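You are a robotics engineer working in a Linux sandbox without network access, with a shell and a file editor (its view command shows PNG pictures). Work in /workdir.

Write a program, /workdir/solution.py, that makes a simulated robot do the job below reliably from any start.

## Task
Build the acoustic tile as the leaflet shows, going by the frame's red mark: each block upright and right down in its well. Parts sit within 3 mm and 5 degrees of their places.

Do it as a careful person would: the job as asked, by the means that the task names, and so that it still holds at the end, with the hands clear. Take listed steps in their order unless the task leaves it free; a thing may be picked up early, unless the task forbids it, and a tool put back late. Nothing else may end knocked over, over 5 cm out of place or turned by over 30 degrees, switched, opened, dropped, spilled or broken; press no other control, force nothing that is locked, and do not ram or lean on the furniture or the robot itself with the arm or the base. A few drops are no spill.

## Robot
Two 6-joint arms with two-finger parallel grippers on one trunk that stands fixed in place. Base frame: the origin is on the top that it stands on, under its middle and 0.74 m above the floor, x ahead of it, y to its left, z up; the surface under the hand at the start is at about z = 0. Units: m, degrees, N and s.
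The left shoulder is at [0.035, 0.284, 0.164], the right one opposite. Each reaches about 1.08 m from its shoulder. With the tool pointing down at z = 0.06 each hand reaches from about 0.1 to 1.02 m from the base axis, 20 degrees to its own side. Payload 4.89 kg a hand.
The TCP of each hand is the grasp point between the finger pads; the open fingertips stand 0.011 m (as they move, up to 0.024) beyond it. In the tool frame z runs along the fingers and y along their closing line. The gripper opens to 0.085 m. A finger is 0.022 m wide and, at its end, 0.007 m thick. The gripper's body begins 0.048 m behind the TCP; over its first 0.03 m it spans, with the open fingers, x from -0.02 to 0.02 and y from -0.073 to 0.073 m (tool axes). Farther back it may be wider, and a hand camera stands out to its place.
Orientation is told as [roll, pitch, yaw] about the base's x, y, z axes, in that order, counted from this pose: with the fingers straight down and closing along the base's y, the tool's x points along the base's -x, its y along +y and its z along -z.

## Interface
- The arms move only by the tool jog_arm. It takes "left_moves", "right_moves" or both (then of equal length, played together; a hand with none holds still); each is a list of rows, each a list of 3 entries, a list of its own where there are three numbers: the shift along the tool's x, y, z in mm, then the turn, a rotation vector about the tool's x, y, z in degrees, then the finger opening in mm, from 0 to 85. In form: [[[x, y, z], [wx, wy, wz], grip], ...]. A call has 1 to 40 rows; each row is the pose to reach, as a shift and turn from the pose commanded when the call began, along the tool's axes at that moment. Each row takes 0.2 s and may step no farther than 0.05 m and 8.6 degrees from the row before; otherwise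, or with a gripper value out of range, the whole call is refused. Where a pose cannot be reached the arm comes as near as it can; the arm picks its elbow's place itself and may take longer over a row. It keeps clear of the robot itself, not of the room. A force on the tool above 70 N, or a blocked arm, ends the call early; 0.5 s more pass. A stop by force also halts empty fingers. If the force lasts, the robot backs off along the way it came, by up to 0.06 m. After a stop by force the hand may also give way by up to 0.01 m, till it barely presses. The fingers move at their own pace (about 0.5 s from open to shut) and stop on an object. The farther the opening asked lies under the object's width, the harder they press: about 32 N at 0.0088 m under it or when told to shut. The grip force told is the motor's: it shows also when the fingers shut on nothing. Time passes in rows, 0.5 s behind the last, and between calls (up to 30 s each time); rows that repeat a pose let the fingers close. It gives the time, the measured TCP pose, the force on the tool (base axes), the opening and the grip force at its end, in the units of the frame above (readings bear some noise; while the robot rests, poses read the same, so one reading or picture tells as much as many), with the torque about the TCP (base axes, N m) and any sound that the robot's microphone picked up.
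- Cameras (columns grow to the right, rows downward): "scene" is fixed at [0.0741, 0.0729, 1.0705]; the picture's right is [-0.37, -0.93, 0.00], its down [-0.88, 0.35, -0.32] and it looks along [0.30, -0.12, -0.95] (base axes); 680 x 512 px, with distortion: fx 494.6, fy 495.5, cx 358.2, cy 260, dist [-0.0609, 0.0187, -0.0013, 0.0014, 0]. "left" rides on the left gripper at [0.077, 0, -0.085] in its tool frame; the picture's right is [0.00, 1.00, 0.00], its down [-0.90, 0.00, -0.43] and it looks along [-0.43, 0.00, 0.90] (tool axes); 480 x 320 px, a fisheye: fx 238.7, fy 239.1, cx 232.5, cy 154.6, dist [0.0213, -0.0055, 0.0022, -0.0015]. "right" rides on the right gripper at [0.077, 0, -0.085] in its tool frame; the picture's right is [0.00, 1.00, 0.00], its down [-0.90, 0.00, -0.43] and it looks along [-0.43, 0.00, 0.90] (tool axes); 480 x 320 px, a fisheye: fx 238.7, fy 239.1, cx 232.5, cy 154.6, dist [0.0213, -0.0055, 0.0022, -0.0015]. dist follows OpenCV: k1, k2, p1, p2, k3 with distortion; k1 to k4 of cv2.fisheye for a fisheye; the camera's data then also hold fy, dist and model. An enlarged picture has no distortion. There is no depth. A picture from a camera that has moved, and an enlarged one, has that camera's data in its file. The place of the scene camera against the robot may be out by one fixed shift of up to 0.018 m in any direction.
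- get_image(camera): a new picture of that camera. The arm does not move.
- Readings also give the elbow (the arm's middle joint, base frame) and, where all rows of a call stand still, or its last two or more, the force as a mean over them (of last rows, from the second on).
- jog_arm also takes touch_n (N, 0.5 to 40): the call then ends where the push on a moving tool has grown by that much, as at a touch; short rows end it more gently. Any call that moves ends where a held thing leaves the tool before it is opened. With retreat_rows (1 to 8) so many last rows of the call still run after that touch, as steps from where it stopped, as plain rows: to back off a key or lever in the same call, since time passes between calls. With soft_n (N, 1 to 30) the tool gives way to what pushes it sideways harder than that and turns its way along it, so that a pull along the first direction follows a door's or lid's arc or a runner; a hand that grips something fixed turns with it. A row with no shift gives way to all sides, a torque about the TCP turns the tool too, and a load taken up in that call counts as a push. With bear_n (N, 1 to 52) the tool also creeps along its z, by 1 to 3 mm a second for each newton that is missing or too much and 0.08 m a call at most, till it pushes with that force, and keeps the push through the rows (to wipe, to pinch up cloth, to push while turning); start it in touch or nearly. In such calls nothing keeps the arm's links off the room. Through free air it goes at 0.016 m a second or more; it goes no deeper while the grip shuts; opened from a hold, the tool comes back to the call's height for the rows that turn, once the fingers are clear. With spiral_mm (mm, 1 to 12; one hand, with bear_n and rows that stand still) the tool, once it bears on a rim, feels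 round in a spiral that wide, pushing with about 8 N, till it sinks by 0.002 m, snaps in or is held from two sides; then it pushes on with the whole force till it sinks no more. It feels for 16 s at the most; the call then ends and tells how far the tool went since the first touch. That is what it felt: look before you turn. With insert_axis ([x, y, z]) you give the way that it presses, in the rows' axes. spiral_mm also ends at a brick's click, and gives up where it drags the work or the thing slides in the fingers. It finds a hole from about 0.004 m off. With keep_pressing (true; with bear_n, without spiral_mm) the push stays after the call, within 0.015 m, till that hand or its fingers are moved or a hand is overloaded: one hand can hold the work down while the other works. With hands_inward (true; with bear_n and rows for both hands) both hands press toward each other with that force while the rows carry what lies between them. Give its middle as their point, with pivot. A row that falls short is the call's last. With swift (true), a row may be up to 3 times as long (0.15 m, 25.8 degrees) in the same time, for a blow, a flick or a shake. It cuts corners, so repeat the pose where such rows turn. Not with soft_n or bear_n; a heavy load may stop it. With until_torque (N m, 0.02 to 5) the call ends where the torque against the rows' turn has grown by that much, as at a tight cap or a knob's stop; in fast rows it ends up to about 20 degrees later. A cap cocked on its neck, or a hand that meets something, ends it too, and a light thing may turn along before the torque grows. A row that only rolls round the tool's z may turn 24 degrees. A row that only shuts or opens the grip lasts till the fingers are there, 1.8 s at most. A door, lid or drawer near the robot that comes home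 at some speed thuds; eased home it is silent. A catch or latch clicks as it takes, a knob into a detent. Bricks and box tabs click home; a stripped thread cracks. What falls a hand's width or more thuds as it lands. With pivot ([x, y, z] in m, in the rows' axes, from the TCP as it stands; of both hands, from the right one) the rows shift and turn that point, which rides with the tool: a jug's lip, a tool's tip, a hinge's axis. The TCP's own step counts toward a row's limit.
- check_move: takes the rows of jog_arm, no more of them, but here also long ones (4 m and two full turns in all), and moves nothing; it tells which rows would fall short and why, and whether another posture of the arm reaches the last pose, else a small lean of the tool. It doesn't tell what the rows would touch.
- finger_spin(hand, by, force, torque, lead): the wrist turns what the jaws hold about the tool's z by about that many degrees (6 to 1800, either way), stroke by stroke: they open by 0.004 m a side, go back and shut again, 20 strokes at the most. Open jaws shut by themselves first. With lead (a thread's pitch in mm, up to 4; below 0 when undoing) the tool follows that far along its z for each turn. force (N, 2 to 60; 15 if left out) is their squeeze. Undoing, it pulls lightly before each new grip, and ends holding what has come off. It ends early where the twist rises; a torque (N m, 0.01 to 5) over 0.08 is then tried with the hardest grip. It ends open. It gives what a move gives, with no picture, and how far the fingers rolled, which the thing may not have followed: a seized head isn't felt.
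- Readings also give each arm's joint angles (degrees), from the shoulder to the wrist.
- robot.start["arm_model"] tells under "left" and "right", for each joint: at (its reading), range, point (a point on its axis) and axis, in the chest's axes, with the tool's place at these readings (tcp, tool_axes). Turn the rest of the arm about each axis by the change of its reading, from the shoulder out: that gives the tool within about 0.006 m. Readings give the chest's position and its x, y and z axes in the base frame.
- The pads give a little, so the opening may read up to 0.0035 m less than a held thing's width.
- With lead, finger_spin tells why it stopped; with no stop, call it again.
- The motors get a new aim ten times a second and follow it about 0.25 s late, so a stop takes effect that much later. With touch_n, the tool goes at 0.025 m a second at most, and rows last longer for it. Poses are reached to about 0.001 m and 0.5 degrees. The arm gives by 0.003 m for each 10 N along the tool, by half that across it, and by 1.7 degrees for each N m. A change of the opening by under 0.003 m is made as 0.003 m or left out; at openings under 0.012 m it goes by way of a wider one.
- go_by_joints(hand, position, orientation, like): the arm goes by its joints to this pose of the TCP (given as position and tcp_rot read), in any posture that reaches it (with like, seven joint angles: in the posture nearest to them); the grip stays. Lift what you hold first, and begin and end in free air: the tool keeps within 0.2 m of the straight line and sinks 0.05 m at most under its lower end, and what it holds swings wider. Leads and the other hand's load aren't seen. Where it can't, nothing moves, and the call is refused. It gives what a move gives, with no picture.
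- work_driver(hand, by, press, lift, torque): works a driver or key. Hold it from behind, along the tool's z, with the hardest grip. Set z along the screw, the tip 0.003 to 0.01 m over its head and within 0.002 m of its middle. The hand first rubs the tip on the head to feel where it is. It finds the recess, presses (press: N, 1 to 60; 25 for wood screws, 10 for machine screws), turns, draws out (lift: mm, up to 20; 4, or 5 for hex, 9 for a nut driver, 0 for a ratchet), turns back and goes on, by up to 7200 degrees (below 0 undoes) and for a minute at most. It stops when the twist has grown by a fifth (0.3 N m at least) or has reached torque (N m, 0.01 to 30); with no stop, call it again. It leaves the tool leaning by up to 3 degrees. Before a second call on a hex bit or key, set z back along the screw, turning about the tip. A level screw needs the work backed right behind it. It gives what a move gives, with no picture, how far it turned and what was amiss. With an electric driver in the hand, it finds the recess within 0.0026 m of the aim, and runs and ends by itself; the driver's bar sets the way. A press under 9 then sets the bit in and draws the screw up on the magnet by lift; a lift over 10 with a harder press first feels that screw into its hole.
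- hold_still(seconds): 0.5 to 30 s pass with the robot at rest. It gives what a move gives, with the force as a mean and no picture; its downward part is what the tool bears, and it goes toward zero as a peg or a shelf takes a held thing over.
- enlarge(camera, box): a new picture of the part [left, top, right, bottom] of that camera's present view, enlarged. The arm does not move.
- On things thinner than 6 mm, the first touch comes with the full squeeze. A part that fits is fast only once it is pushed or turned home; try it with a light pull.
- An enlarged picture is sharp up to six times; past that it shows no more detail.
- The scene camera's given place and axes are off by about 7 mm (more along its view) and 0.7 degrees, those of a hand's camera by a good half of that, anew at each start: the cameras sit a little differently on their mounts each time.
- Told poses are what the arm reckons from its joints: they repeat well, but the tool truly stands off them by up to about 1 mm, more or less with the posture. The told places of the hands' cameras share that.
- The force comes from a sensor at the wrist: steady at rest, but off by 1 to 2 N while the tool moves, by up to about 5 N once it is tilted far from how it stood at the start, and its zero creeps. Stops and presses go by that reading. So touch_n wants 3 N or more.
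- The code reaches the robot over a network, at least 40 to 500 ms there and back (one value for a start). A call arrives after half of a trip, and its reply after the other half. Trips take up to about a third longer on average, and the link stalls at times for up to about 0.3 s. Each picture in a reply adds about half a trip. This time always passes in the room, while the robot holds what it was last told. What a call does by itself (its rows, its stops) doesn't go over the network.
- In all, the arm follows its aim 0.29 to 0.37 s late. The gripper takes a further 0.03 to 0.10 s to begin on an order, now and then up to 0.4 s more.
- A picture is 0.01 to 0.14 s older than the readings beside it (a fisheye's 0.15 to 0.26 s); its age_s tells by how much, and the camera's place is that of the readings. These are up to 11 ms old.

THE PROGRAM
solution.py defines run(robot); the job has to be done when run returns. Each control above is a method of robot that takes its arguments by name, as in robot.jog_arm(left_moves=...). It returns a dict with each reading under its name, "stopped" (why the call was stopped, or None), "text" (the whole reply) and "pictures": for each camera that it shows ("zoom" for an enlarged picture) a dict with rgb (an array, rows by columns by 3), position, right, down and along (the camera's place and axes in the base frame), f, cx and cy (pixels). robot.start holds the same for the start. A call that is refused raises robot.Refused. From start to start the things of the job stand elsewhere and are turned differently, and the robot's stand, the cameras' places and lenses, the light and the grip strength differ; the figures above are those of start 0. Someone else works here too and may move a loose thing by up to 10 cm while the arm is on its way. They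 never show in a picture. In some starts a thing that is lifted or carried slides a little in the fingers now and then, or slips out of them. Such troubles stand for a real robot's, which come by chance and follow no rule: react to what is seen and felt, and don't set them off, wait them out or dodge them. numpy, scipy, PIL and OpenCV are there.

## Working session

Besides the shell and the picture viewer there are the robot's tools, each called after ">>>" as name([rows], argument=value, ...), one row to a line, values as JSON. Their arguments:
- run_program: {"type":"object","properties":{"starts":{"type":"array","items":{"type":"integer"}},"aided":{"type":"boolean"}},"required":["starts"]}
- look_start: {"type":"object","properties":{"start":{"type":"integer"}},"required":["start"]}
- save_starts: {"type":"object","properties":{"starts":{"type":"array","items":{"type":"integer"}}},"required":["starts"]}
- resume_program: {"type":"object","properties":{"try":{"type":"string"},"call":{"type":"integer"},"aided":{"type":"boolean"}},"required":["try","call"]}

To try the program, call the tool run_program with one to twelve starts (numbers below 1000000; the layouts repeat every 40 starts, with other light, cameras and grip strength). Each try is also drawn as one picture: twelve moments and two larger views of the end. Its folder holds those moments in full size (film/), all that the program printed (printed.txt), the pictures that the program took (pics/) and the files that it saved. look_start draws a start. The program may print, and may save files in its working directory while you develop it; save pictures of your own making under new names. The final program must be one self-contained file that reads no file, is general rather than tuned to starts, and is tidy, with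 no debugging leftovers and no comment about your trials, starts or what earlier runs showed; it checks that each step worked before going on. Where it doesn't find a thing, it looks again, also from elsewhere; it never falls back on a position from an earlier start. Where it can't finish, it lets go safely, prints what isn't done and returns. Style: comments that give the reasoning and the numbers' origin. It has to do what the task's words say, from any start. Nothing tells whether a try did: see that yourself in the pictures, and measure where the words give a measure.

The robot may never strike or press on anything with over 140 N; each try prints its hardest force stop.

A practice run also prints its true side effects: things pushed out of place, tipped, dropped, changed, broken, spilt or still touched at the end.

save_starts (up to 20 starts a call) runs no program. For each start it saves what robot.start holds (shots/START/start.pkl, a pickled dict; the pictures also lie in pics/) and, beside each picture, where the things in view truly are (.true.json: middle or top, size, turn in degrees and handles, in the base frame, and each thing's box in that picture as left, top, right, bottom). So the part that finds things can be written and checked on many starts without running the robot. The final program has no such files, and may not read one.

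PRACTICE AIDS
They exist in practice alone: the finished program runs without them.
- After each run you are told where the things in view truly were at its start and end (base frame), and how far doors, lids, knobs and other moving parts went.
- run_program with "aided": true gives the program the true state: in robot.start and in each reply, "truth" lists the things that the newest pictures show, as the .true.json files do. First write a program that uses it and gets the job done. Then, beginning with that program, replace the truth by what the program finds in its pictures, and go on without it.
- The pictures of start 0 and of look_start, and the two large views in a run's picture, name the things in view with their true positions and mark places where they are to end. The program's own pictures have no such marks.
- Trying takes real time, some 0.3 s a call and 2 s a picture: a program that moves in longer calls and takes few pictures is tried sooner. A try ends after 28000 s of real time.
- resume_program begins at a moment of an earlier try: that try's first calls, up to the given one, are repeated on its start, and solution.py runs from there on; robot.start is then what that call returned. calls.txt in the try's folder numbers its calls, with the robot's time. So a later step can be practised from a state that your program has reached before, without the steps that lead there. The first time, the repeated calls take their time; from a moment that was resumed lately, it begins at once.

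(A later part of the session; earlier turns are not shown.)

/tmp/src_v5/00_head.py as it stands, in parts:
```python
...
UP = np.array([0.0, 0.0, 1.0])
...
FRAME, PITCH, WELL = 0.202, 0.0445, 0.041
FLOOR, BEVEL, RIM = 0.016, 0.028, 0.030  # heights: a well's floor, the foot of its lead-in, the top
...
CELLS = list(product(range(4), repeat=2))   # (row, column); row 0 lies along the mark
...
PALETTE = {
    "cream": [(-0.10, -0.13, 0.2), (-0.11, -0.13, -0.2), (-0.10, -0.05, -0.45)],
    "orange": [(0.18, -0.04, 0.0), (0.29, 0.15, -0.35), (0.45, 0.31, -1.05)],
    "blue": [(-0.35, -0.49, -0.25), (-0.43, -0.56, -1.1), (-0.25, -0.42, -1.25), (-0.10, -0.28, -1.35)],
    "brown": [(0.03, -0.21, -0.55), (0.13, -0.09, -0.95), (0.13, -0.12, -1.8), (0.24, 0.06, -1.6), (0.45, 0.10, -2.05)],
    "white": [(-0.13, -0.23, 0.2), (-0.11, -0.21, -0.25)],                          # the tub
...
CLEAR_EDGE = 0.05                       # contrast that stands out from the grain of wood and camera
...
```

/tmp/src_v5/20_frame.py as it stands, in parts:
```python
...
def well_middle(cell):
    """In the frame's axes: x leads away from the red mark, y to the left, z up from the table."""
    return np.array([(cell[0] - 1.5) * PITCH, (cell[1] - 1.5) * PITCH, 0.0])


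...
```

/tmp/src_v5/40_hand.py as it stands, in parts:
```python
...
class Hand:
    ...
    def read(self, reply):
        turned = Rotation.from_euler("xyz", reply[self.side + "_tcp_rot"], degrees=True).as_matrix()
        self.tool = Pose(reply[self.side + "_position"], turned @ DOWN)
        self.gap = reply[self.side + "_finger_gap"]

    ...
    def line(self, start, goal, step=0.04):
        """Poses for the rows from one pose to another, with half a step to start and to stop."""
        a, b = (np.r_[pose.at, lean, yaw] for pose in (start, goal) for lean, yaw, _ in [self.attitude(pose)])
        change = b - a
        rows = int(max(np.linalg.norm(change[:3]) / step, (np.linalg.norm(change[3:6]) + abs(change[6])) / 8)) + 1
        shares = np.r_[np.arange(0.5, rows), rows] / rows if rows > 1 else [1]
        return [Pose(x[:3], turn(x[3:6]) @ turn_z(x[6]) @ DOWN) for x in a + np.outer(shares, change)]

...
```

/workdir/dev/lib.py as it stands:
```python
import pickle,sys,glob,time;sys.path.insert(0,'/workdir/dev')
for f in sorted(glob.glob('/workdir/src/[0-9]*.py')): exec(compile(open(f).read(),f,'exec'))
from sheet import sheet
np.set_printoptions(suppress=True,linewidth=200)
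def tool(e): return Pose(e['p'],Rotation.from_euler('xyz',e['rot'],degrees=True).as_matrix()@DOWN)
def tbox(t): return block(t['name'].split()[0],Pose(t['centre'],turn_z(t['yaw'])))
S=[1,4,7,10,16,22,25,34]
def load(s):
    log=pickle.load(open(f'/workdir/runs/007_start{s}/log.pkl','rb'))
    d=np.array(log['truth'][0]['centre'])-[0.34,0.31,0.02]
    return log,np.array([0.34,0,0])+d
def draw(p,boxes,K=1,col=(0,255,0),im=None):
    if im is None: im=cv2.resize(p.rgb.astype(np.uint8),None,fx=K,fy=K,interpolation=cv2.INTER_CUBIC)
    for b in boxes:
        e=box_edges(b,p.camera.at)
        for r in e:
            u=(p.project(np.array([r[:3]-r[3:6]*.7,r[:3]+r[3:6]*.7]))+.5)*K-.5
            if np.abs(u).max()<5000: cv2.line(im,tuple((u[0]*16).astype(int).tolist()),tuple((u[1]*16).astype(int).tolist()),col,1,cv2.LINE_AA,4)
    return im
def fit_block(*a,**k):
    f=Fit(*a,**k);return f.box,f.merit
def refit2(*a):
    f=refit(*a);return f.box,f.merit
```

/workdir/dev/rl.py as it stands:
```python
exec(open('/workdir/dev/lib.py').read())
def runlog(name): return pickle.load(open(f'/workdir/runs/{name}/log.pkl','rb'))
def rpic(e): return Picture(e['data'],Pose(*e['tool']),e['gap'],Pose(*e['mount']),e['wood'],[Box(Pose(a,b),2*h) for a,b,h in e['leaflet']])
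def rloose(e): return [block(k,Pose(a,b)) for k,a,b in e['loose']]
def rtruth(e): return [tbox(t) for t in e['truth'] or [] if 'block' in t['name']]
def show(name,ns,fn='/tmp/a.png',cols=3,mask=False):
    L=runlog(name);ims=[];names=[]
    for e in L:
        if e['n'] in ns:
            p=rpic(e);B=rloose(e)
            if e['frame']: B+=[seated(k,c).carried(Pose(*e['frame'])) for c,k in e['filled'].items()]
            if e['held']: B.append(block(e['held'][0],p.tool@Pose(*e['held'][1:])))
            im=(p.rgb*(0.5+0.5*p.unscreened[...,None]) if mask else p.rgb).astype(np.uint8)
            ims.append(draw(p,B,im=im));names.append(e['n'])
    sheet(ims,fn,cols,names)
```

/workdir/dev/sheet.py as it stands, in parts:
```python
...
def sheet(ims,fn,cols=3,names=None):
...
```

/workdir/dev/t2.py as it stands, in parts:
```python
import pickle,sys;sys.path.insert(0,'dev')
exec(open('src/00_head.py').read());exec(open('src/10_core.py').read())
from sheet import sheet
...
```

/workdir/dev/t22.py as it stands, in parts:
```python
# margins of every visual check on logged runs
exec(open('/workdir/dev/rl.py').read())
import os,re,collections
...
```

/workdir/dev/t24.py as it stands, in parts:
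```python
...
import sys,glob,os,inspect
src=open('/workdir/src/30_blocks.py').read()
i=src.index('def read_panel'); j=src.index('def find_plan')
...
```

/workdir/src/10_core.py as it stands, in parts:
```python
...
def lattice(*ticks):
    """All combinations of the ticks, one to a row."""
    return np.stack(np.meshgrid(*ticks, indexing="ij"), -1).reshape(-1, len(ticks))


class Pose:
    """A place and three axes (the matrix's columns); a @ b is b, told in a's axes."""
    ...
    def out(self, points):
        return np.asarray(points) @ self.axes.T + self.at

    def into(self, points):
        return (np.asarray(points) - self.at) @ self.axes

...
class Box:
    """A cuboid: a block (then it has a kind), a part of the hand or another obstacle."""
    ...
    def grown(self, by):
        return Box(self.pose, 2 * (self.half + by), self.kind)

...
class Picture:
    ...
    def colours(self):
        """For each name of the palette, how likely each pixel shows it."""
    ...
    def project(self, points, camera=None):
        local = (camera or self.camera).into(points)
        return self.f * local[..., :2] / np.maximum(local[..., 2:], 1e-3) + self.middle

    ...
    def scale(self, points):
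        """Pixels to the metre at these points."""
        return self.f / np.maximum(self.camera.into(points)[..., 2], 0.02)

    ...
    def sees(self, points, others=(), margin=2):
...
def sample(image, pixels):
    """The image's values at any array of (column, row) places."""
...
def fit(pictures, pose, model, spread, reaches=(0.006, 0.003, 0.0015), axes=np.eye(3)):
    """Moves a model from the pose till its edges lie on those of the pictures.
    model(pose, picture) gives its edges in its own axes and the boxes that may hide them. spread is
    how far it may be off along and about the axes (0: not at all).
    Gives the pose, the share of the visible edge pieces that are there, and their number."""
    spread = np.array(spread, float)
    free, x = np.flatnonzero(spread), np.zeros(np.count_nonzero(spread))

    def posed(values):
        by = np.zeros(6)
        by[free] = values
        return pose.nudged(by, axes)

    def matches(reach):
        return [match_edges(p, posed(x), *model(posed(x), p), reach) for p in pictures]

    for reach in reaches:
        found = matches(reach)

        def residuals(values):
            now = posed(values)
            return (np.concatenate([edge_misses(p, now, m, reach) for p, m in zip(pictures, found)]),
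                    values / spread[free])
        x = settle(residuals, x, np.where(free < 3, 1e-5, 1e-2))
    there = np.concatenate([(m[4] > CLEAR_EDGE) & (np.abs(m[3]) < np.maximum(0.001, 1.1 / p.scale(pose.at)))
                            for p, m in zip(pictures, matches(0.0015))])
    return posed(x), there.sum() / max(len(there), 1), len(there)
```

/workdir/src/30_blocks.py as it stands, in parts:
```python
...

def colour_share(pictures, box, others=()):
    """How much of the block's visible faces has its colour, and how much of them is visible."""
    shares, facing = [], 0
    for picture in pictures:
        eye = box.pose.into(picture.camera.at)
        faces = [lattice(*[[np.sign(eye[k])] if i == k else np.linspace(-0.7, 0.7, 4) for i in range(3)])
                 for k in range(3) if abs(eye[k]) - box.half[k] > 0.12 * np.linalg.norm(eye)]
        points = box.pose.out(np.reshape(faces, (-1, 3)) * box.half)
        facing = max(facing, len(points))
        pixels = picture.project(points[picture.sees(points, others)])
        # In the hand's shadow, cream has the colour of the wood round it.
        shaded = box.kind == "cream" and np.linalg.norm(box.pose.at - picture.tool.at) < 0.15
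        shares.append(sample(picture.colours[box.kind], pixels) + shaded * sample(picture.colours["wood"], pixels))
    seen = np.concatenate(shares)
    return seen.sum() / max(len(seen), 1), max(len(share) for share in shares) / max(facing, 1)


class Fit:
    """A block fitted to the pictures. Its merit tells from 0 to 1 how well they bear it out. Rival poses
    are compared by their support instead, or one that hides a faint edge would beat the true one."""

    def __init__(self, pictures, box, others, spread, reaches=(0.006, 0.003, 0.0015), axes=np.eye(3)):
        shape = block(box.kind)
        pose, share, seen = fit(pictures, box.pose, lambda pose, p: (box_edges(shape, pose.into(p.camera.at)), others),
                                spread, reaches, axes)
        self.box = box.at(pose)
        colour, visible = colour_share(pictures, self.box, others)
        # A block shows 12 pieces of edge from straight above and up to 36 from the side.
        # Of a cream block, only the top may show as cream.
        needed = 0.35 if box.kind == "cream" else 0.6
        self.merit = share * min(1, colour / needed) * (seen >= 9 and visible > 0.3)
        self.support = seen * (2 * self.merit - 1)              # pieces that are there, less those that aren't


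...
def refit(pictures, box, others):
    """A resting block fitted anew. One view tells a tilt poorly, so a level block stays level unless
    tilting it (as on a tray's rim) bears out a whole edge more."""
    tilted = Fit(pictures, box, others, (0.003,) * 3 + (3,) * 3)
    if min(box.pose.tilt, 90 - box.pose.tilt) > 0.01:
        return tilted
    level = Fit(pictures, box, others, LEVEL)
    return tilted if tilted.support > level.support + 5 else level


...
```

View /tmp/a.png

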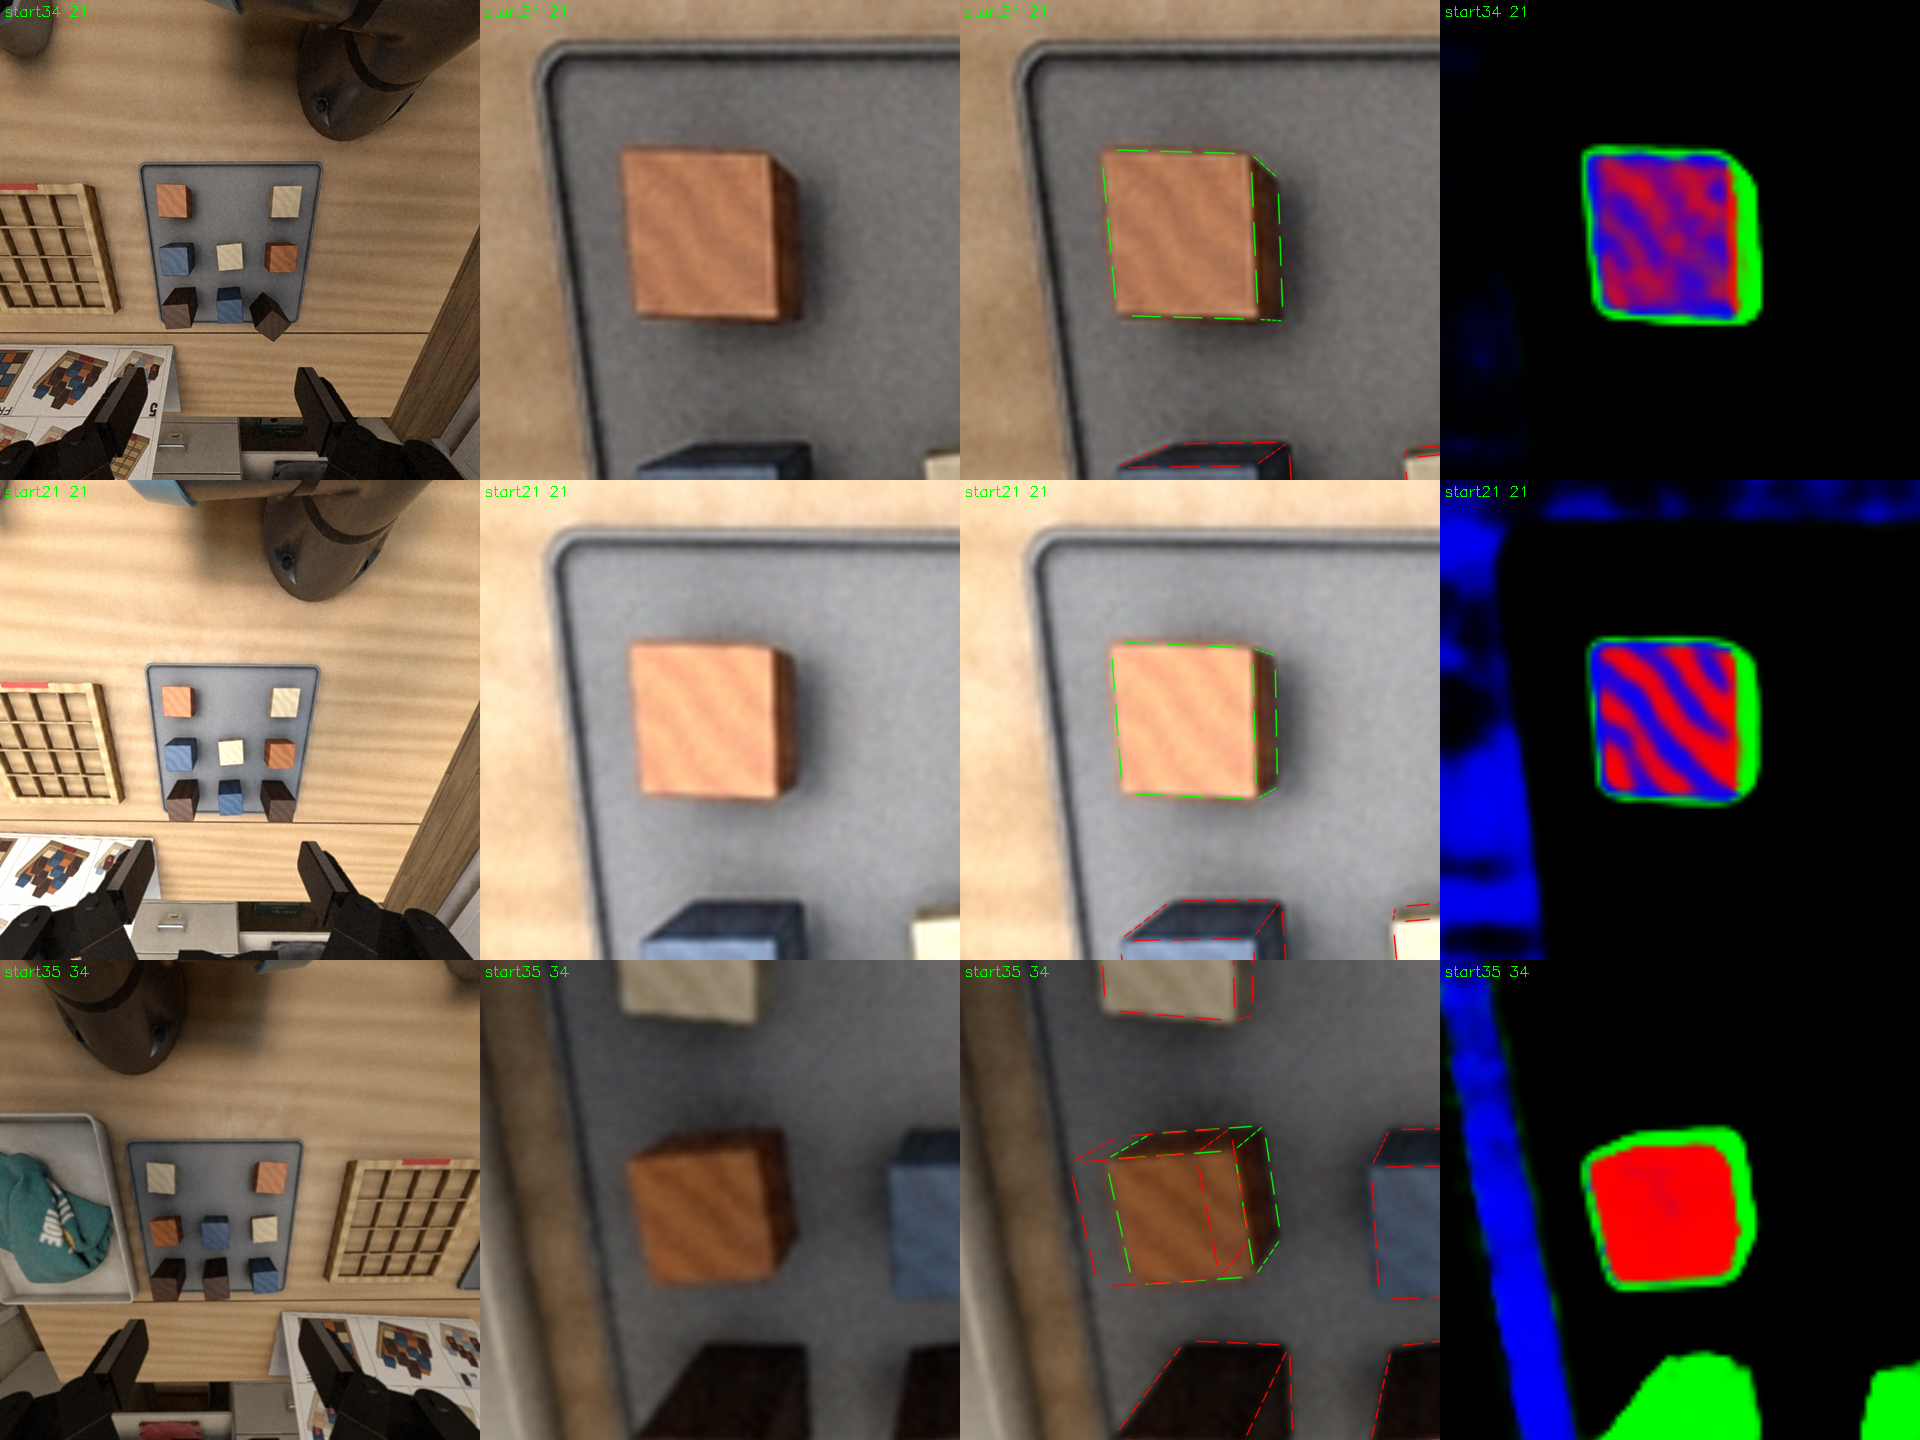

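```bash
cd /workdir && cat > dev/t27.py <<'EOF'
# face tones of all true blocks in all logged pictures
exec(open('/workdir/dev/rl.py').read())
import os
from multiprocessing import Pool
def job(d):
    name=os.path.basename(d);L=runlog(name);out=[]
    for i,e in enumerate(L):
        if not e['frame'] or not e['truth'] or i<5 or (i>10 and i%3): continue
        if e['side']=='right' and i<9: continue
        tr=[t for t in e['truth'] if 'block' in t['name']];T=rtruth(e)
        if any(t['tilt']>1 for t in tr): continue
        p=rpic(e);F=Pose(*e['frame']);fb=Box(F@Pose(RIM/2*UP),(FRAME,FRAME,RIM))
        log = np.log(cv2.GaussianBlur(p.rgb, (0, 0), 1.2) + 6) - np.log(p.wood + 6);grey = p.smooth.mean(2) + 6
        tones=np.dstack([log[..., 0] - log[..., 1], log[..., 1] - log[..., 2], np.log(grey / np.percentile(grey, 75))]).astype(np.float32)
        for b in T:
            eye=b.pose.into(p.camera.at)
            for k in range(3):
                c=(abs(eye[k])-b.half[k])/np.linalg.norm(eye)
                if c<0.12: continue
                pts=b.pose.out(lattice(*[[np.sign(eye[k])] if j==k else np.linspace(-0.6,0.6,3) for j in range(3)])*b.half)
                ok=p.sees(pts,[o.grown(0.003) for o in T if o is not b]+[fb])
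                if ok.sum()>=6: out.append((name,e['n'],b.kind,k==2,c,np.linalg.norm(b.pose.at-p.tool.at),*np.median(sample(tones,p.project(pts[ok])),0)))
        for lab,pts in (('frame',F.out(lattice(np.linspace(-0.09,0.09,9),[-0.094,0.094],[RIM]))),('table',F.out(lattice(np.linspace(-0.09,0.09,9),[-0.14,0.14],[0]))),('table',F.out(lattice([-0.16],np.linspace(-0.2,0.2,9),[0]))),('well',F.out([well_middle(c)+FLOOR*UP for c in CELLS if c not in e['filled']] or np.zeros((0,3))))):
            if not len(pts): continue
            ok=p.sees(pts,[o.grown(0.004) for o in T]+([fb.grown(0.003)] if lab=='table' else []))
            if ok.sum()>=4: out.append((name,e['n'],lab,True,1,np.linalg.norm(pts[ok].mean(0)-p.tool.at),*np.median(sample(tones,p.project(pts[ok])),0)))
    return out
with Pool(2) as P: R=sum(P.map(job,sorted(sum([glob.glob(f'/workdir/runs/{a}*') for a in sys.argv[1:]],[]))),[])
pickle.dump(R,open('/tmp/tones.pkl','wb'));print(len(R))
EOF
time python3 dev/t27.py 012 013 014 015; cat > /tmp/t.py <<'EOF'
exec(open('/workdir/dev/rl.py').read())
R=pickle.load(open('/tmp/tones.pkl','rb'))
col={'cream':(230,200,0),'orange':(255,90,0),'blue':(0,80,255),'brown':(90,30,20),'frame':(0,170,0),'table':(0,200,200),'well':(200,0,200)}
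ims=[]
for (a,b,ra,rb) in ((0,1,(-0.6,0.7),(-0.7,0.6)),(0,2,(-0.6,0.7),(-2.6,0.8))):
    im=np.full((900,900,3),255,np.uint8)
    px=lambda v:(int((v[a]-ra[0])/(ra[1]-ra[0])*900),int(900-(v[b]-rb[0])/(rb[1]-rb[0])*900))
    for g in np.arange(-2.6,0.8,0.1 if b==1 else 0.2):
        cv2.line(im,px((-1,g,g)),px((1,g,g)),(230,230,230) if abs(g)>0.01 else (150,150,150))
    for g in np.arange(-0.6,0.8,0.1): cv2.line(im,px((g,-3,-3)),px((g,3,3)),(230,230,230) if abs(g)>0.01 else (150,150,150))
    for i in np.random.default_rng(0).permutation(len(R)): r=R[i];cv2.circle(im,px(r[6:]),1,col[r[2]],-1)
    for k,sh in PALETTE.items():
        for v in sh: cv2.circle(im,px(v),6,(0,0,0),2);cv2.putText(im,k[:2],(px(v)[0]+6,px(v)[1]),0,0.5,(0,0,0))
    ims.append(im)
sheet(ims,'/tmp/a.png',2)
EOF
python3 /tmp/t.py
```

```text
10701
real	0m31.266s
user	0m51.162s
sys	0m4.204s
```

View /tmp/a.png

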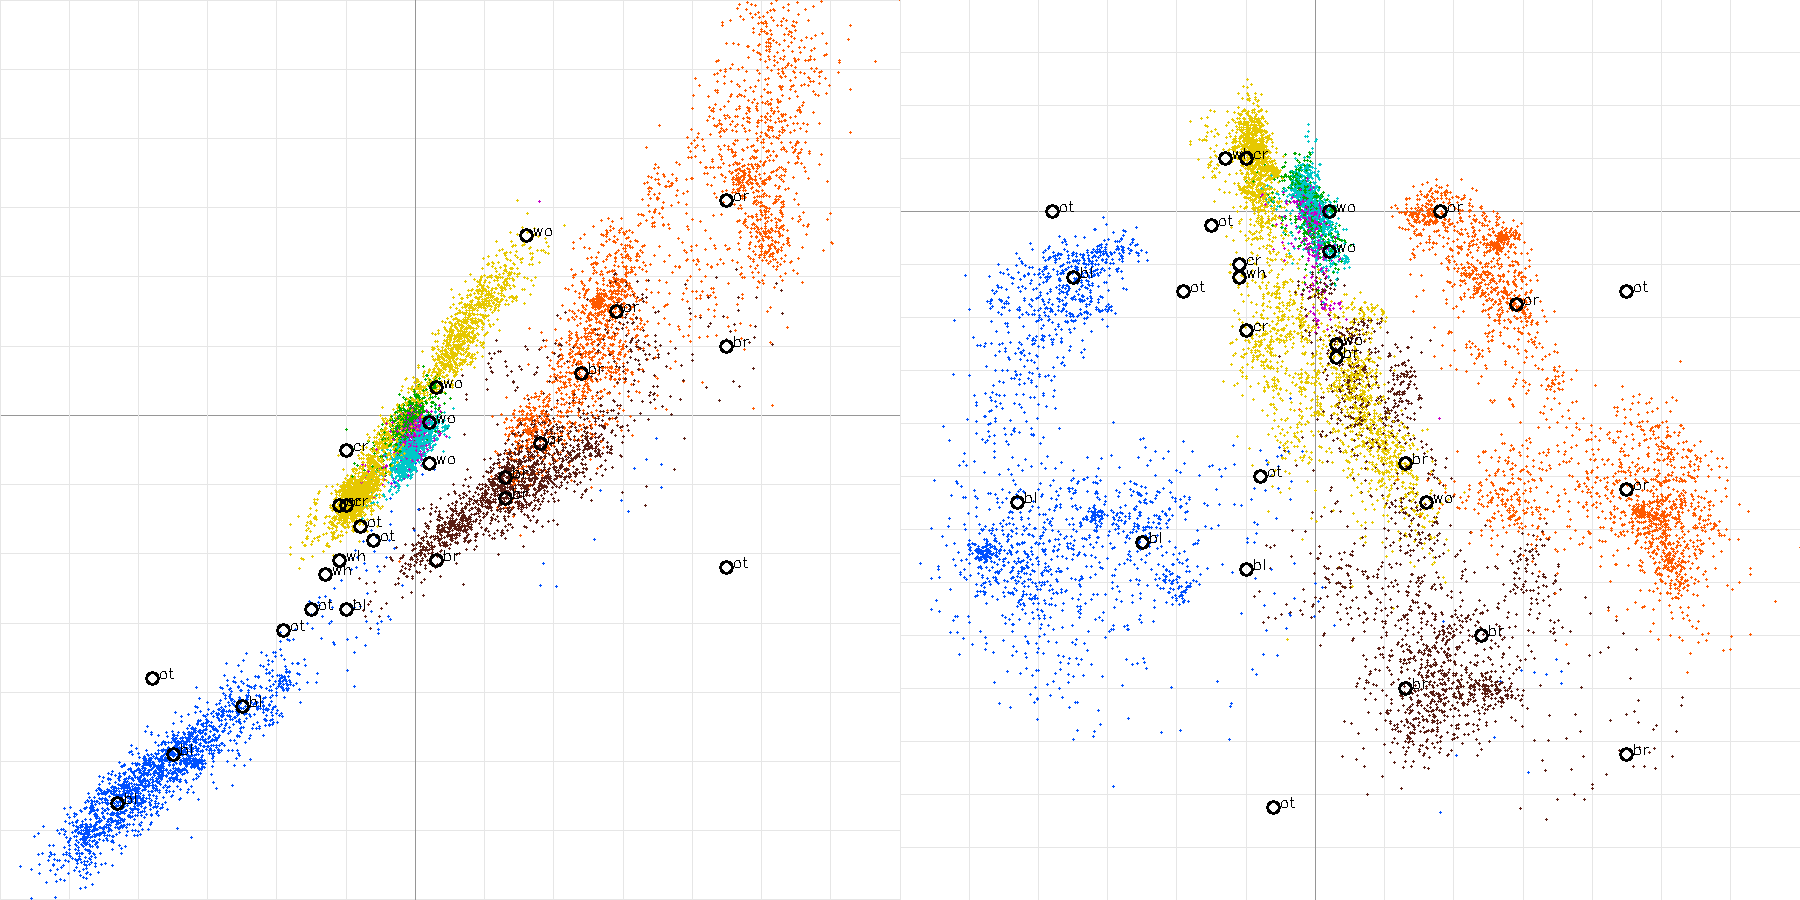

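```bash
cd /workdir && python3 - <<'EOF'
p='src/00_head.py'; s=open(p).read()
s=s.replace('"orange": [(0.18, -0.04, 0.0), (0.29, 0.15, -0.35), (0.45, 0.31, -1.05)],','"orange": [(0.14, -0.04, 0.0), (0.27, 0.15, -0.25), (0.28, 0.10, -1.0), (0.48, 0.33, -1.1)],')
open(p,'w').write(s)
p='src/30_blocks.py'; s=open(p).read()
old=s[s.index('def colour_share'):s.index('class Fit')]
new='''def colour_share(pictures, box, others=()):
    """How much of what shows of the block has its colour, and how much of its near faces shows."""
    coloured, whole, visible = 0.0, 1e-9, 0.0
    for picture in pictures:
        eye = box.pose.into(picture.camera.at)
        facing = (np.abs(eye) - box.half) / np.linalg.norm(eye)
        faces = np.flatnonzero(facing > 0.12)
        grids = [lattice(*[[np.sign(eye[k])] if i == k else np.linspace(-0.7, 0.7, 4) for i in range(3)]) for k in faces]
        points = box.pose.out(np.reshape(grids, (-1, 3)) * box.half)
        seen, pixels = picture.sees(points, others), picture.project(points)
        area = np.repeat((facing / box.half)[faces], 16) * seen
        # In the hand's shadow, cream has the colour of the wood round it.
        shaded = box.kind == "cream" and np.linalg.norm(box.pose.at - picture.tool.at) < 0.15
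        coloured += area @ (sample(picture.colours[box.kind], pixels) + shaded * sample(picture.colours["wood"], pixels))
        whole, visible = whole + area.sum(), max(visible, seen.sum() / max(len(seen), 1))
    return coloured / whole, visible


'''
s=s.replace(old,new);open(p,'w').write(s)
EOF
(python3 dev/t22.py 015 012 > /tmp/t22a.txt &  python3 dev/t22.py 013 014 > /tmp/t22b.txt; wait); grep -v "^('\(grip\|held\|letgo\)', '\(blue\|brown\)" /tmp/t22a.txt /tmp/t22b.txt -h; cat dev/t23.py
```

```text
('empty', 'cream') 355 median -0.17 [(-1.0, 'start0', 71), (-1.0, 'start0', 89), (-1.0, 'start0', 126), (-1.0, 'start11', 70)]
('grip', 'cream') 89 median 1.00 [(0.89, 'start34', 108), (0.89, 'start38', 76), (0.95, 'start3', 75), (0.95, 'start3', 111)]
('grip', 'orange') 40 median 1.00 [(0.96, 'start8', 124), (1.0, 'start0', 132), (1.0, 'start0', 151), (1.0, 'start11', 114)]
('held', 'cream') 94 median 1.00 [(0.74, 'start30', 45), (0.79, 'start30', 94), (0.79, 'start36', 45), (0.83, 'start30', 48)]
('held', 'orange') 40 median 1.00 [(0.87, 'start31', 114), (0.91, 'start8', 165), (0.91, 'start9', 128), (0.91, 'start37', 167)]
('hover', 'blue') 40 median 1.00 [(0.92, 'start3', 238), (0.92, 'start35', 203), (0.96, 'start32', 111), (0.96, 'start33', 85)]
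('hover', 'brown') 40 median 1.00 [(0.94, 'start37', 287), (0.96, 'start5', 305), (0.96, 'start8', 305), (0.96, 'start30', 392)]
('hover', 'cream') 70 median 0.95 [(0.67, 'start31', 89), (0.72, 'start11', 37), (0.76, 'start36', 37), (0.78, 'start5', 37)]
('hover', 'orange') 38 median 1.00 [(0.89, 'start11', 128), (0.89, 'start3', 145), (1.0, 'start0', 129), (1.0, 'start0', 148)]
('letgo', 'cream') 74 median 1.00 [(0.93, 'start0', 71), (0.93, 'start5', 53), (0.93, 'start5', 88), (0.93, 'start8', 61)]
('letgo', 'orange') 40 median 0.94 [(0.83, 'start5', 168), (0.89, 'start0', 164), (0.89, 'start2', 148), (0.89, 'start3', 159)]
('survey', 'blue') 76 median 1.00 [(0.88, 'start30', 34), (0.88, 'start35', 34), (0.91, 'start0', 34), (0.91, 'start8', 34)]
('survey', 'brown') 76 median 0.92 [(0.81, 'start5', 21), (0.81, 'start8', 34), (0.81, 'start28', 34), (0.83, 'start30', 21)]
('survey', 'cream') 76 median 1.00 [(0.67, 'start34', 34), (0.8, 'start0', 34), (0.8, 'start11', 34), (0.8, 'start6', 34)]
('survey', 'orange') 76 median 1.00 [(0.93, 'start29', 21), (0.93, 'start35', 21), (0.93, 'start37', 21), (0.93, 'start38', 21)]
('empty', 'cream') 409 median -0.17 [(-1.0, 'start10', 100), (-1.0, 'start10', 120), (-1.0, 'start12', 70), (-1.0, 'start12', 89)]
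('grip', 'cream') 114 median 1.00 [(0.89, 'start34', 104), (0.89, 'start18', 58), (0.89, 'start19', 41), (0.89, 'start23', 115)]
('grip', 'orange') 42 median 1.00 [(1.0, 'start10', 126), (1.0, 'start10', 143), (1.0, 'start12', 113), (1.0, 'start12', 132)]
('held', 'cream') 100 median 0.95 [(0.82, 'start27', 120), (0.84, 'start20', 103), (0.88, 'start27', 45), (0.89, 'start12', 45)]
('held', 'orange') 42 median 1.00 [(0.91, 'start18', 153), (0.91, 'start24', 160), (0.91, 'start34', 165), (0.96, 'start10', 131)]
('hover', 'blue') 39 median 1.00 [(0.96, 'start17', 99), (0.96, 'start4', 101), (0.97, 'start27', 209), (1.0, 'start10', 104)]
('hover', 'brown') 35 median 1.00 [(0.95, 'start24', 206), (0.96, 'start26', 262), (1.0, 'start10', 271), (1.0, 'start10', 290)]
('hover', 'cream') 91 median 1.00 [(0.75, 'start10', 37), (0.76, 'start21', 124), (0.76, 'start27', 37), (0.76, 'start27', 93)]
('hover', 'orange') 42 median 1.00 [(0.91, 'start20', 150), (0.96, 'start17', 147), (1.0, 'start10', 123), (1.0, 'start10', 140)]
('letgo', 'cream') 87 median 1.00 [(0.93, 'start10', 73), (0.93, 'start13', 69), (0.93, 'start13', 89), (0.93, 'start14', 60)]
('letgo', 'orange') 42 median 0.94 [(0.83, 'start12', 126), (0.83, 'start23', 161), (0.89, 'start10', 137), (0.89, 'start13', 126)]
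('survey', 'blue') 84 median 1.00 [(0.87, 'start25', 21), (0.88, 'start19', 21), (0.91, 'start13', 34), (0.91, 'start7', 34)]
('survey', 'brown') 84 median 0.94 [(0.83, 'start12', 21), (0.83, 'start7', 21), (0.83, 'start18', 21), (0.83, 'start21', 34)]
('survey', 'cream') 84 median 1.00 [(0.67, 'start34', 34), (0.67, 'start34', 34), (0.8, 'start13', 34), (0.8, 'start25', 21)]
('survey', 'orange') 84 median 1.00 [(0.87, 'start18', 21), (0.87, 'start24', 21), (0.87, 'start27', 21), (0.87, 'start7', 21)]
# replay every search of logged runs
exec(open('/workdir/dev/state.py').read())
import os,re
for d in sorted(sum([glob.glob(f'/workdir/runs/{a}*') for a in sys.argv[1:]],[])):
    name=os.path.basename(d);seq=[]
    for l in open(d+'/dbg.txt'):
        m=re.search(r'#(\d+)\]   discover (\d) \S+ (.*)',l)
        if not m: continue
        n,k=int(m[1]),int(m[2]);seq=seq[:k-1]+[n] if k>1 else [n]
        if m[3].strip()=='[] []': continue
        B,L,i=builder(name,n);P=[rpic(e) for e in L if e['n'] in seq];old=list(B.loose);of=dict(B.filled);t=time.time()
        B.discover(P,P[-1].tool.at*(1,1,0));out=[]
        for b in [b for b in B.loose if b not in old]+[seated(B.filled[c],c).carried(B.frame) for c in B.filled if c not in of]:
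            T=min([t for t in L[i]['truth'] if t['name'].startswith(b.kind)],key=lambda t:np.linalg.norm(t['centre']-b.pose.at));err=np.linalg.norm(T['centre']-b.pose.at)
            if err>0.005 or abs(min(T['tilt'],180-T['tilt'])-b.pose.tilt)>8: out.append(f"WRONG {bs(b)} err {err*1000:.0f} true tilt {T['tilt']}")
            else: out.append('ok')
        if out!=['ok']: print(name,seq,out or 'nothing',f'{time.time()-t:.1f}s','| was',re.sub(r'@\S+ \S+ \S+','',m[3])[:90],flush=True)
```

```bash
cd /workdir && python3 dev/t23.py 015 014 > /tmp/t23_before.txt & cd /workdir; sleep 3; python3 - <<'EOF'
p='src/10_core.py'; s=open(p).read()
old=s[s.index('    there = np.concatenate([(m[4]'):]
new='''    there, whole = 0.0, 1e-9
    for picture, (edges, _, _, offset, contrast) in zip(pictures, matches(0.0015)):
        # A piece that points nearly at the camera shows short, and counts for as little.
        sight, way = edges[:, :3] - posed(x).into(picture.camera.at), edges[:, 3:6]
        sine = np.linalg.norm(np.cross(sight, way), axis=1) / np.linalg.norm(sight, axis=1) / np.linalg.norm(way, axis=1)
        weight = np.minimum(2 * sine, 1)
        there += weight @ ((contrast > CLEAR_EDGE) & (np.abs(offset) < max(0.001, 1.1 / picture.scale(pose.at))))
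        whole += weight.sum()
    return posed(x), there / whole, whole


'''
s=s.replace(old,new); open(p,'w').write(s)
EOF
python3 dev/t23.py 015 014 > /tmp/t23_after.txt; wait; cat /tmp/t23_before.txt; echo; cat /tmp/t23_after.txt
(python3 dev/t22.py 015 012 > /tmp/t22a.txt &  python3 dev/t22.py 013 014 > /tmp/t22b.txt; wait); grep -v "^('\(grip\|held\|letgo\|hover\)', '\(blue\|brown\|orange\)" /tmp/t22a.txt /tmp/t22b.txt -h; python3 dev/t26.py real | head -4;  python3 dev/t26.py slid | head -4; python3 dev/t25.py 015 013 | grep 'true 0'
```

```text
014_start17 [390, 393] ['WRONG brown@[492.0, -212.0, 22.0] tilt 90 err 6 true tilt 86'] 0.9s | was ['brown tilt90.0 yaw71 ERR[3.3, -1.4, -5.2] truetilt 86'] []
014_start17 [399] nothing 0.6s | was ['brown tilt90.0 yaw69 ERR[3.8, -0.8, -4.2] truetilt 86'] []
014_start17 [405] nothing 0.7s | was ['brown tilt90.0 yaw69 ERR[3.9, -0.9, -4.1] truetilt 86'] []
014_start20 [55] nothing 0.6s | was ['cream tilt0.0 yaw55 ERR[133.3, -149.8, -2.3] truetilt 0', 'cream tilt0.0 yaw-4 ERR[0.9, 
014_start20 [294] ['WRONG blue@[341.0, -264.0, 23.0] tilt 90 err 6 true tilt 95'] 0.8s | was ['blue tilt90.0 yaw92 ERR[3.0, -2.9, -5.0] truetilt 95'] []
014_start21 [284] nothing 0.9s | was ['blue tilt0.0 yaw48 ERR[0.9, -16.8, 8.8] truetilt 95'] []
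014_start21 [290] ['WRONG blue@[335.0, 195.0, 23.0] tilt 90 err 7 true tilt 95'] 0.7s | was ['blue tilt90.0 yaw137 ERR[2.7, 0.6, -5.9] truetilt 95'] []
014_start21 [333] nothing 0.8s | was ['blue tilt90.0 yaw137 ERR[2.9, -0.8, -6.9] truetilt 95'] []
014_start21 [339] nothing 0.8s | was ['blue tilt90.0 yaw136 ERR[2.9, -0.8, -6.8] truetilt 95'] []
014_start21 [409, 412] nothing 2.7s | was ['brown tilt14.4 yaw14 ERR[-37.0, -60.8, 109.3] truetilt 86'] []
014_start23 [290] nothing 0.2s | was ['blue tilt0.0 yaw31 ERR[0.5, -0.9, 2.7] truetilt 0'] []
014_start23 [293] nothing 0.2s | was ['blue tilt0.0 yaw30 ERR[6.8, 3.8, 2.4] truetilt 0'] []
014_start23 [296] nothing 0.2s | was ['blue tilt0.0 yaw33 ERR[-0.5, -0.0, 2.5] truetilt 0'] []
014_start23 [299] nothing 0.2s | was ['blue tilt0.0 yaw32 ERR[0.6, 0.2, 2.5] truetilt 0'] []
014_start4 [113] nothing 0.6s | was ['cream tilt0.0 yaw8 ERR[0.2, -1.0, -2.0] truetilt 0'] []
014_start7 [288, 291] nothing 2.1s | was ['blue tilt48.2 yaw177 ERR[19.8, 68.2, 85.4] truetilt 90'] []
015_start29 [321, 324] nothing 2.5s | was ['brown tilt66.2 yaw-176 ERR[-0.6, -0.0, -0.0] truetilt 66'] []
015_start30 [225, 228] nothing 2.4s | was ['orange tilt0.7 yaw79 ERR[-0.2, -0.3, -0.5] truetilt 0'] []
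015_start32 [271] ['WRONG blue@[370.0, -202.0, 24.0] tilt 90 err 5 true tilt 96'] 0.5s | was ['blue tilt90.0 yaw97 ERR[-0.5, -1.3, -5.3] truetilt 96'] []
015_start34 [173] nothing 0.7s | was ['orange tilt0.0 yaw-6 ERR[-1.1, -0.5, -1.9] truetilt 0'] []

014_start17 [390, 393] ['WRONG brown@[492.0, -212.0, 22.0] tilt 90 err 6 true tilt 86'] 1.0s | was ['brown tilt90.0 yaw71 ERR[3.3, -1.4, -5.2] truetilt 86'] []
014_start17 [399] nothing 0.5s | was ['brown tilt90.0 yaw69 ERR[3.8, -0.8, -4.2] truetilt 86'] []
014_start17 [405] nothing 0.5s | was ['brown tilt90.0 yaw69 ERR[3.9, -0.9, -4.1] truetilt 86'] []
014_start20 [55] nothing 0.5s | was ['cream tilt0.0 yaw55 ERR[133.3, -149.8, -2.3] truetilt 0', 'cream tilt0.0 yaw-4 ERR[0.9, 
014_start20 [294] ['WRONG blue@[341.0, -264.0, 23.0] tilt 90 err 6 true tilt 95'] 0.6s | was ['blue tilt90.0 yaw92 ERR[3.0, -2.9, -5.0] truetilt 95'] []
014_start21 [284] nothing 0.6s | was ['blue tilt0.0 yaw48 ERR[0.9, -16.8, 8.8] truetilt 95'] []
014_start21 [290] ['WRONG blue@[335.0, 195.0, 23.0] tilt 90 err 7 true tilt 95'] 0.5s | was ['blue tilt90.0 yaw137 ERR[2.7, 0.6, -5.9] truetilt 95'] []
014_start21 [333] nothing 0.8s | was ['blue tilt90.0 yaw137 ERR[2.9, -0.8, -6.9] truetilt 95'] []
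014_start21 [339] nothing 0.8s | was ['blue tilt90.0 yaw136 ERR[2.9, -0.8, -6.8] truetilt 95'] []
014_start21 [409, 412] nothing 2.9s | was ['brown tilt14.4 yaw14 ERR[-37.0, -60.8, 109.3] truetilt 86'] []
014_start23 [290] nothing 0.2s | was ['blue tilt0.0 yaw31 ERR[0.5, -0.9, 2.7] truetilt 0'] []
014_start23 [293] nothing 0.2s | was ['blue tilt0.0 yaw30 ERR[6.8, 3.8, 2.4] truetilt 0'] []
014_start23 [296] nothing 0.2s | was ['blue tilt0.0 yaw33 ERR[-0.5, -0.0, 2.5] truetilt 0'] []
014_start23 [299] nothing 0.2s | was ['blue tilt0.0 yaw32 ERR[0.6, 0.2, 2.5] truetilt 0'] []
014_start7 [288, 291] nothing 2.8s | was ['blue tilt48.2 yaw177 ERR[19.8, 68.2, 85.4] truetilt 90'] []
015_start29 [321, 324] nothing 2.9s | was ['brown tilt66.2 yaw-176 ERR[-0.6, -0.0, -0.0] truetilt 66'] []
015_start30 [225, 228] nothing 3.0s | was ['orange tilt0.7 yaw79 ERR[-0.2, -0.3, -0.5] truetilt 0'] []
015_start32 [271] ['WRONG blue@[370.0, -202.0, 24.0] tilt 90 err 5 true tilt 96'] 0.4s | was ['blue tilt90.0 yaw97 ERR[-0.5, -1.3, -5.3] truetilt 96'] []
015_start34 [173] nothing 0.5s | was ['orange tilt0.0 yaw-6 ERR[-1.1, -0.5, -1.9] truetilt 0'] []
('empty', 'cream') 355 median -0.15 [(-1.0, 'start34', 102), (-1.0, 'start7', 103), (-1.0, 'start33', 99), (-1.0, 'start6', 106)]
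('grip', 'cream') 89 median 1.00 [(0.89, 'start38', 76), (0.95, 'start35', 47), (0.95, 'start3', 75), (0.95, 'start33', 106)]
('held', 'cream') 94 median 1.00 [(0.79, 'start30', 45), (0.79, 'start30', 94), (0.83, 'start30', 48), (0.83, 'start30', 70)]
('hover', 'cream') 70 median 0.98 [(0.76, 'start31', 89), (0.77, 'start11', 37), (0.79, 'start36', 37), (0.79, 'start5', 37)]
('letgo', 'cream') 74 median 1.00 [(0.93, 'start38', 87), (0.93, 'start30', 100), (0.94, 'start32', 90), (0.94, 'start7', 52)]
('survey', 'blue') 76 median 1.00 [(0.88, 'start35', 34), (0.89, 'start30', 34), (0.92, 'start36', 34), (0.92, 'start8', 34)]
('survey', 'brown') 76 median 0.93 [(0.81, 'start28', 34), (0.81, 'start8', 34), (0.81, 'start5', 21), (0.84, 'start30', 21)]
('survey', 'cream') 76 median 1.00 [(0.67, 'start34', 34), (0.8, 'start0', 34), (0.8, 'start11', 34), (0.8, 'start6', 34)]
('survey', 'orange') 76 median 1.00 [(0.93, 'start29', 21), (0.93, 'start35', 21), (0.93, 'start37', 21), (0.93, 'start38', 21)]
('empty', 'cream') 409 median -0.17 [(-1.0, 'start34', 98), (-1.0, 'start12', 70), (-1.0, 'start24', 125), (-1.0, 'start4', 69)]
('grip', 'cream') 114 median 1.00 [(0.89, 'start19', 41), (0.89, 'start4', 68), (0.89, 'start18', 58), (0.94, 'start13', 40)]
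('held', 'cream') 100 median 0.98 [(0.82, 'start27', 120), (0.89, 'start20', 103), (0.89, 'start17', 45), (0.89, 'start34', 147)]
('hover', 'cream') 91 median 1.00 [(0.79, 'start10', 37), (0.84, 'start27', 37), (0.84, 'start27', 93), (0.84, 'start21', 124)]
('letgo', 'cream') 87 median 1.00 [(0.94, 'start10', 73), (0.94, 'start13', 69), (0.94, 'start7', 51), (0.94, 'start19', 119)]
('survey', 'blue') 84 median 1.00 [(0.87, 'start25', 21), (0.87, 'start19', 21), (0.92, 'start7', 34), (0.92, 'start25', 34)]
('survey', 'brown') 84 median 0.95 [(0.84, 'start12', 21), (0.84, 'start18', 21), (0.84, 'start21', 34), (0.84, 'start7', 21)]
('survey', 'cream') 84 median 1.00 [(0.67, 'start34', 34), (0.67, 'start34', 34), (0.8, 'start13', 34), (0.8, 'start25', 21)]
('survey', 'orange') 84 median 1.00 [(0.87, 'start18', 21), (0.87, 'start24', 21), (0.87, 'start27', 21), (0.87, 'start7', 21)]
cream 195 xy med 0.81 p95 1.94 | z med -0.72 | tilt med 0.26 p95 2.04 | bad 8
orange 77 xy med 0.83 p95 1.60 | z med -0.55 | tilt med 0.38 p95 0.94 | bad 0
blue 75 xy med 0.74 p95 1.55 | z med -0.73 | tilt med 0.35 p95 1.07 | bad 2
brown 66 xy med 0.73 p95 1.71 | z med -0.66 | tilt med 0.33 p95 0.77 | bad 2
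cream 88 xy med 0.80 p95 2.49 | z med -0.47 | tilt med 0.39 p95 8.42 | bad 6
orange 36 xy med 0.89 p95 1.83 | z med -0.77 | tilt med 0.48 p95 1.31 | bad 1
blue 39 xy med 0.70 p95 1.60 | z med -0.62 | tilt med 0.36 p95 0.89 | bad 1
brown 24 xy med 0.66 p95 1.95 | z med -0.45 | tilt med 0.29 p95 0.76 | bad 1
013_start17 302 cream dist 121 true 0 before 0.0 after 1.6 merit 0.96 level 0.79 tilted 0.96 [-0.8  0.4  0.4]
013_start7 252 cream dist 120 true 0 before 0.0 after 2.2 merit 1.00 level 0.83 tilted 1.00 [-1.  -1.7  1.2]
015_start30 40 cream dist 28 true 0 before 4.9 after 3.1 merit 1.00 level 0.94 tilted 1.00 [ 0.2  1.  -1. ]
015_start30 59 cream dist 121 true 0 before 0.0 after 1.7 merit 0.95 level 0.80 tilted 0.95 [-1.5  0.3  1.7]
015_start30 62 cream dist 29 true 0 before 4.8 after 3.1 merit 0.97 level 1.00 tilted 0.97 [ 0.5  0.9 -1.1]
015_start36 40 cream dist 28 true 0 before 5.5 after 3.3 merit 1.00 level 0.88 tilted 1.00 [ 0.   0.1 -1.2]Traceback (most recent call last):
  File "/workdir/dev/t23.py", line 14, in <module>
    T=min([t for t in L[i]['truth'] if t['name'].startswith(b.kind)],key=lambda t:np.linalg.norm(t['centre']-b.pose.at));err=np.linalg.norm(T['centre']-b.pose.at)
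ValueError: min() iterable argument is empty
Traceback (most recent call last):
  File "/workdir/dev/t23.py", line 14, in <module>
    T=min([t for t in L[i]['truth'] if t['name'].startswith(b.kind)],key=lambda t:np.linalg.norm(t['centre']-b.pose.at));err=np.linalg.norm(T['centre']-b.pose.at)
ValueError: min() iterable argument is empty
```

```bash
cd /workdir && sed -i 's/return tilted if tilted.support > level.support + 5 else level/return tilted if level.merit < 0.72 and tilted.support > level.support + 5 else level/' src/30_blocks.py && sed -i "s|T=min(\[t for t in L\[i\]\['truth'\] if t\['name'\].startswith(b.kind)\],key|T=min([t for t in L[i]['truth'] if t['name'].startswith(b.kind)] or [dict(centre=np.zeros(3),tilt=-1)],key|" dev/t23.py && sed -i "s|for f in sorted(glob.glob('/workdir/src/\[0-9\]\*.py'))|import os\nfor f in sorted(glob.glob(os.environ.get('SRC','/workdir/src')+'/[0-9]*.py'))|" dev/lib.py && (SRC=/tmp/src_v5 python3 dev/t23.py 015 > /tmp/a.txt & python3 dev/t23.py 015 > /tmp/b.txt; wait); cat /tmp/a.txt; echo; cat /tmp/b.txt
```

```text
015_start29 [321, 324] nothing 3.6s | was ['brown tilt66.2 yaw-176 ERR[-0.6, -0.0, -0.0] truetilt 66'] []
015_start30 [225, 228] nothing 2.7s | was ['orange tilt0.7 yaw79 ERR[-0.2, -0.3, -0.5] truetilt 0'] []
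015_start32 [271] ['WRONG blue@[370.0, -202.0, 24.0] tilt 90 err 5 true tilt 96'] 0.4s | was ['blue tilt90.0 yaw97 ERR[-0.5, -1.3, -5.3] truetilt 96'] []
015_start34 [173] nothing 0.6s | was ['orange tilt0.0 yaw-6 ERR[-1.1, -0.5, -1.9] truetilt 0'] []
015_start38 [159, 162] ['WRONG orange@[240.0, -171.0, 31.0] tilt 1 err 296 true tilt -1'] 3.2s | was ['orange tilt0.6 yaw10 ERR[-22.9, -41.6, 1.7] truetilt 0'] []
015_start38 [420] ['WRONG brown@[356.0, -117.0, 23.0] tilt 90 err 5 true tilt 93'] 0.5s | was ['brown tilt90.0 yaw124 ERR[1.3, 0.3, -5.1] truetilt 93'] []Traceback (most recent call last):
  File "/workdir/dev/t23.py", line 12, in <module>
    B.discover(P,P[-1].tool.at*(1,1,0));out=[]
    ~~~~~~~~~~^^^^^^^^^^^^^^^^^^^^^^^^^
  File "/tmp/src_v5/50_job.py", line 186, in discover
    look_for("upright", "lying")
    ~~~~~~~~^^^^^^^^^^^^^^^^^^^^
  File "/tmp/src_v5/50_job.py", line 182, in look_for
    for box in find_blocks(pictures, self.missing(), spot, 0.16, self.solids(), ways, bar):
               ~~~~~~~~~~~^^^^^^^^^^^^^^^^^^^^^^^^^^^^^^^^^^^^^^^^^^^^^^^^^^^^^^^^^^^^^^^^
  File "/tmp/src_v5/30_blocks.py", line 135, in find_blocks
    return confirm(pictures, guesses, known, ANYHOW if "anyhow" in ways else LEVEL, bar)
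  File "/tmp/src_v5/30_blocks.py", line 105, in confirm
    fitted, found = [fit_block(pictures, guess, known, spread) for guess in guesses], []
                     ~~~~~~~~~^^^^^^^^^^^^^^^^^^^^^^^^^^^^^^^^
  File "<string>", line 22, in fit_block
NameError: name 'Fit' is not defined. Did you mean: 'fit'?
```

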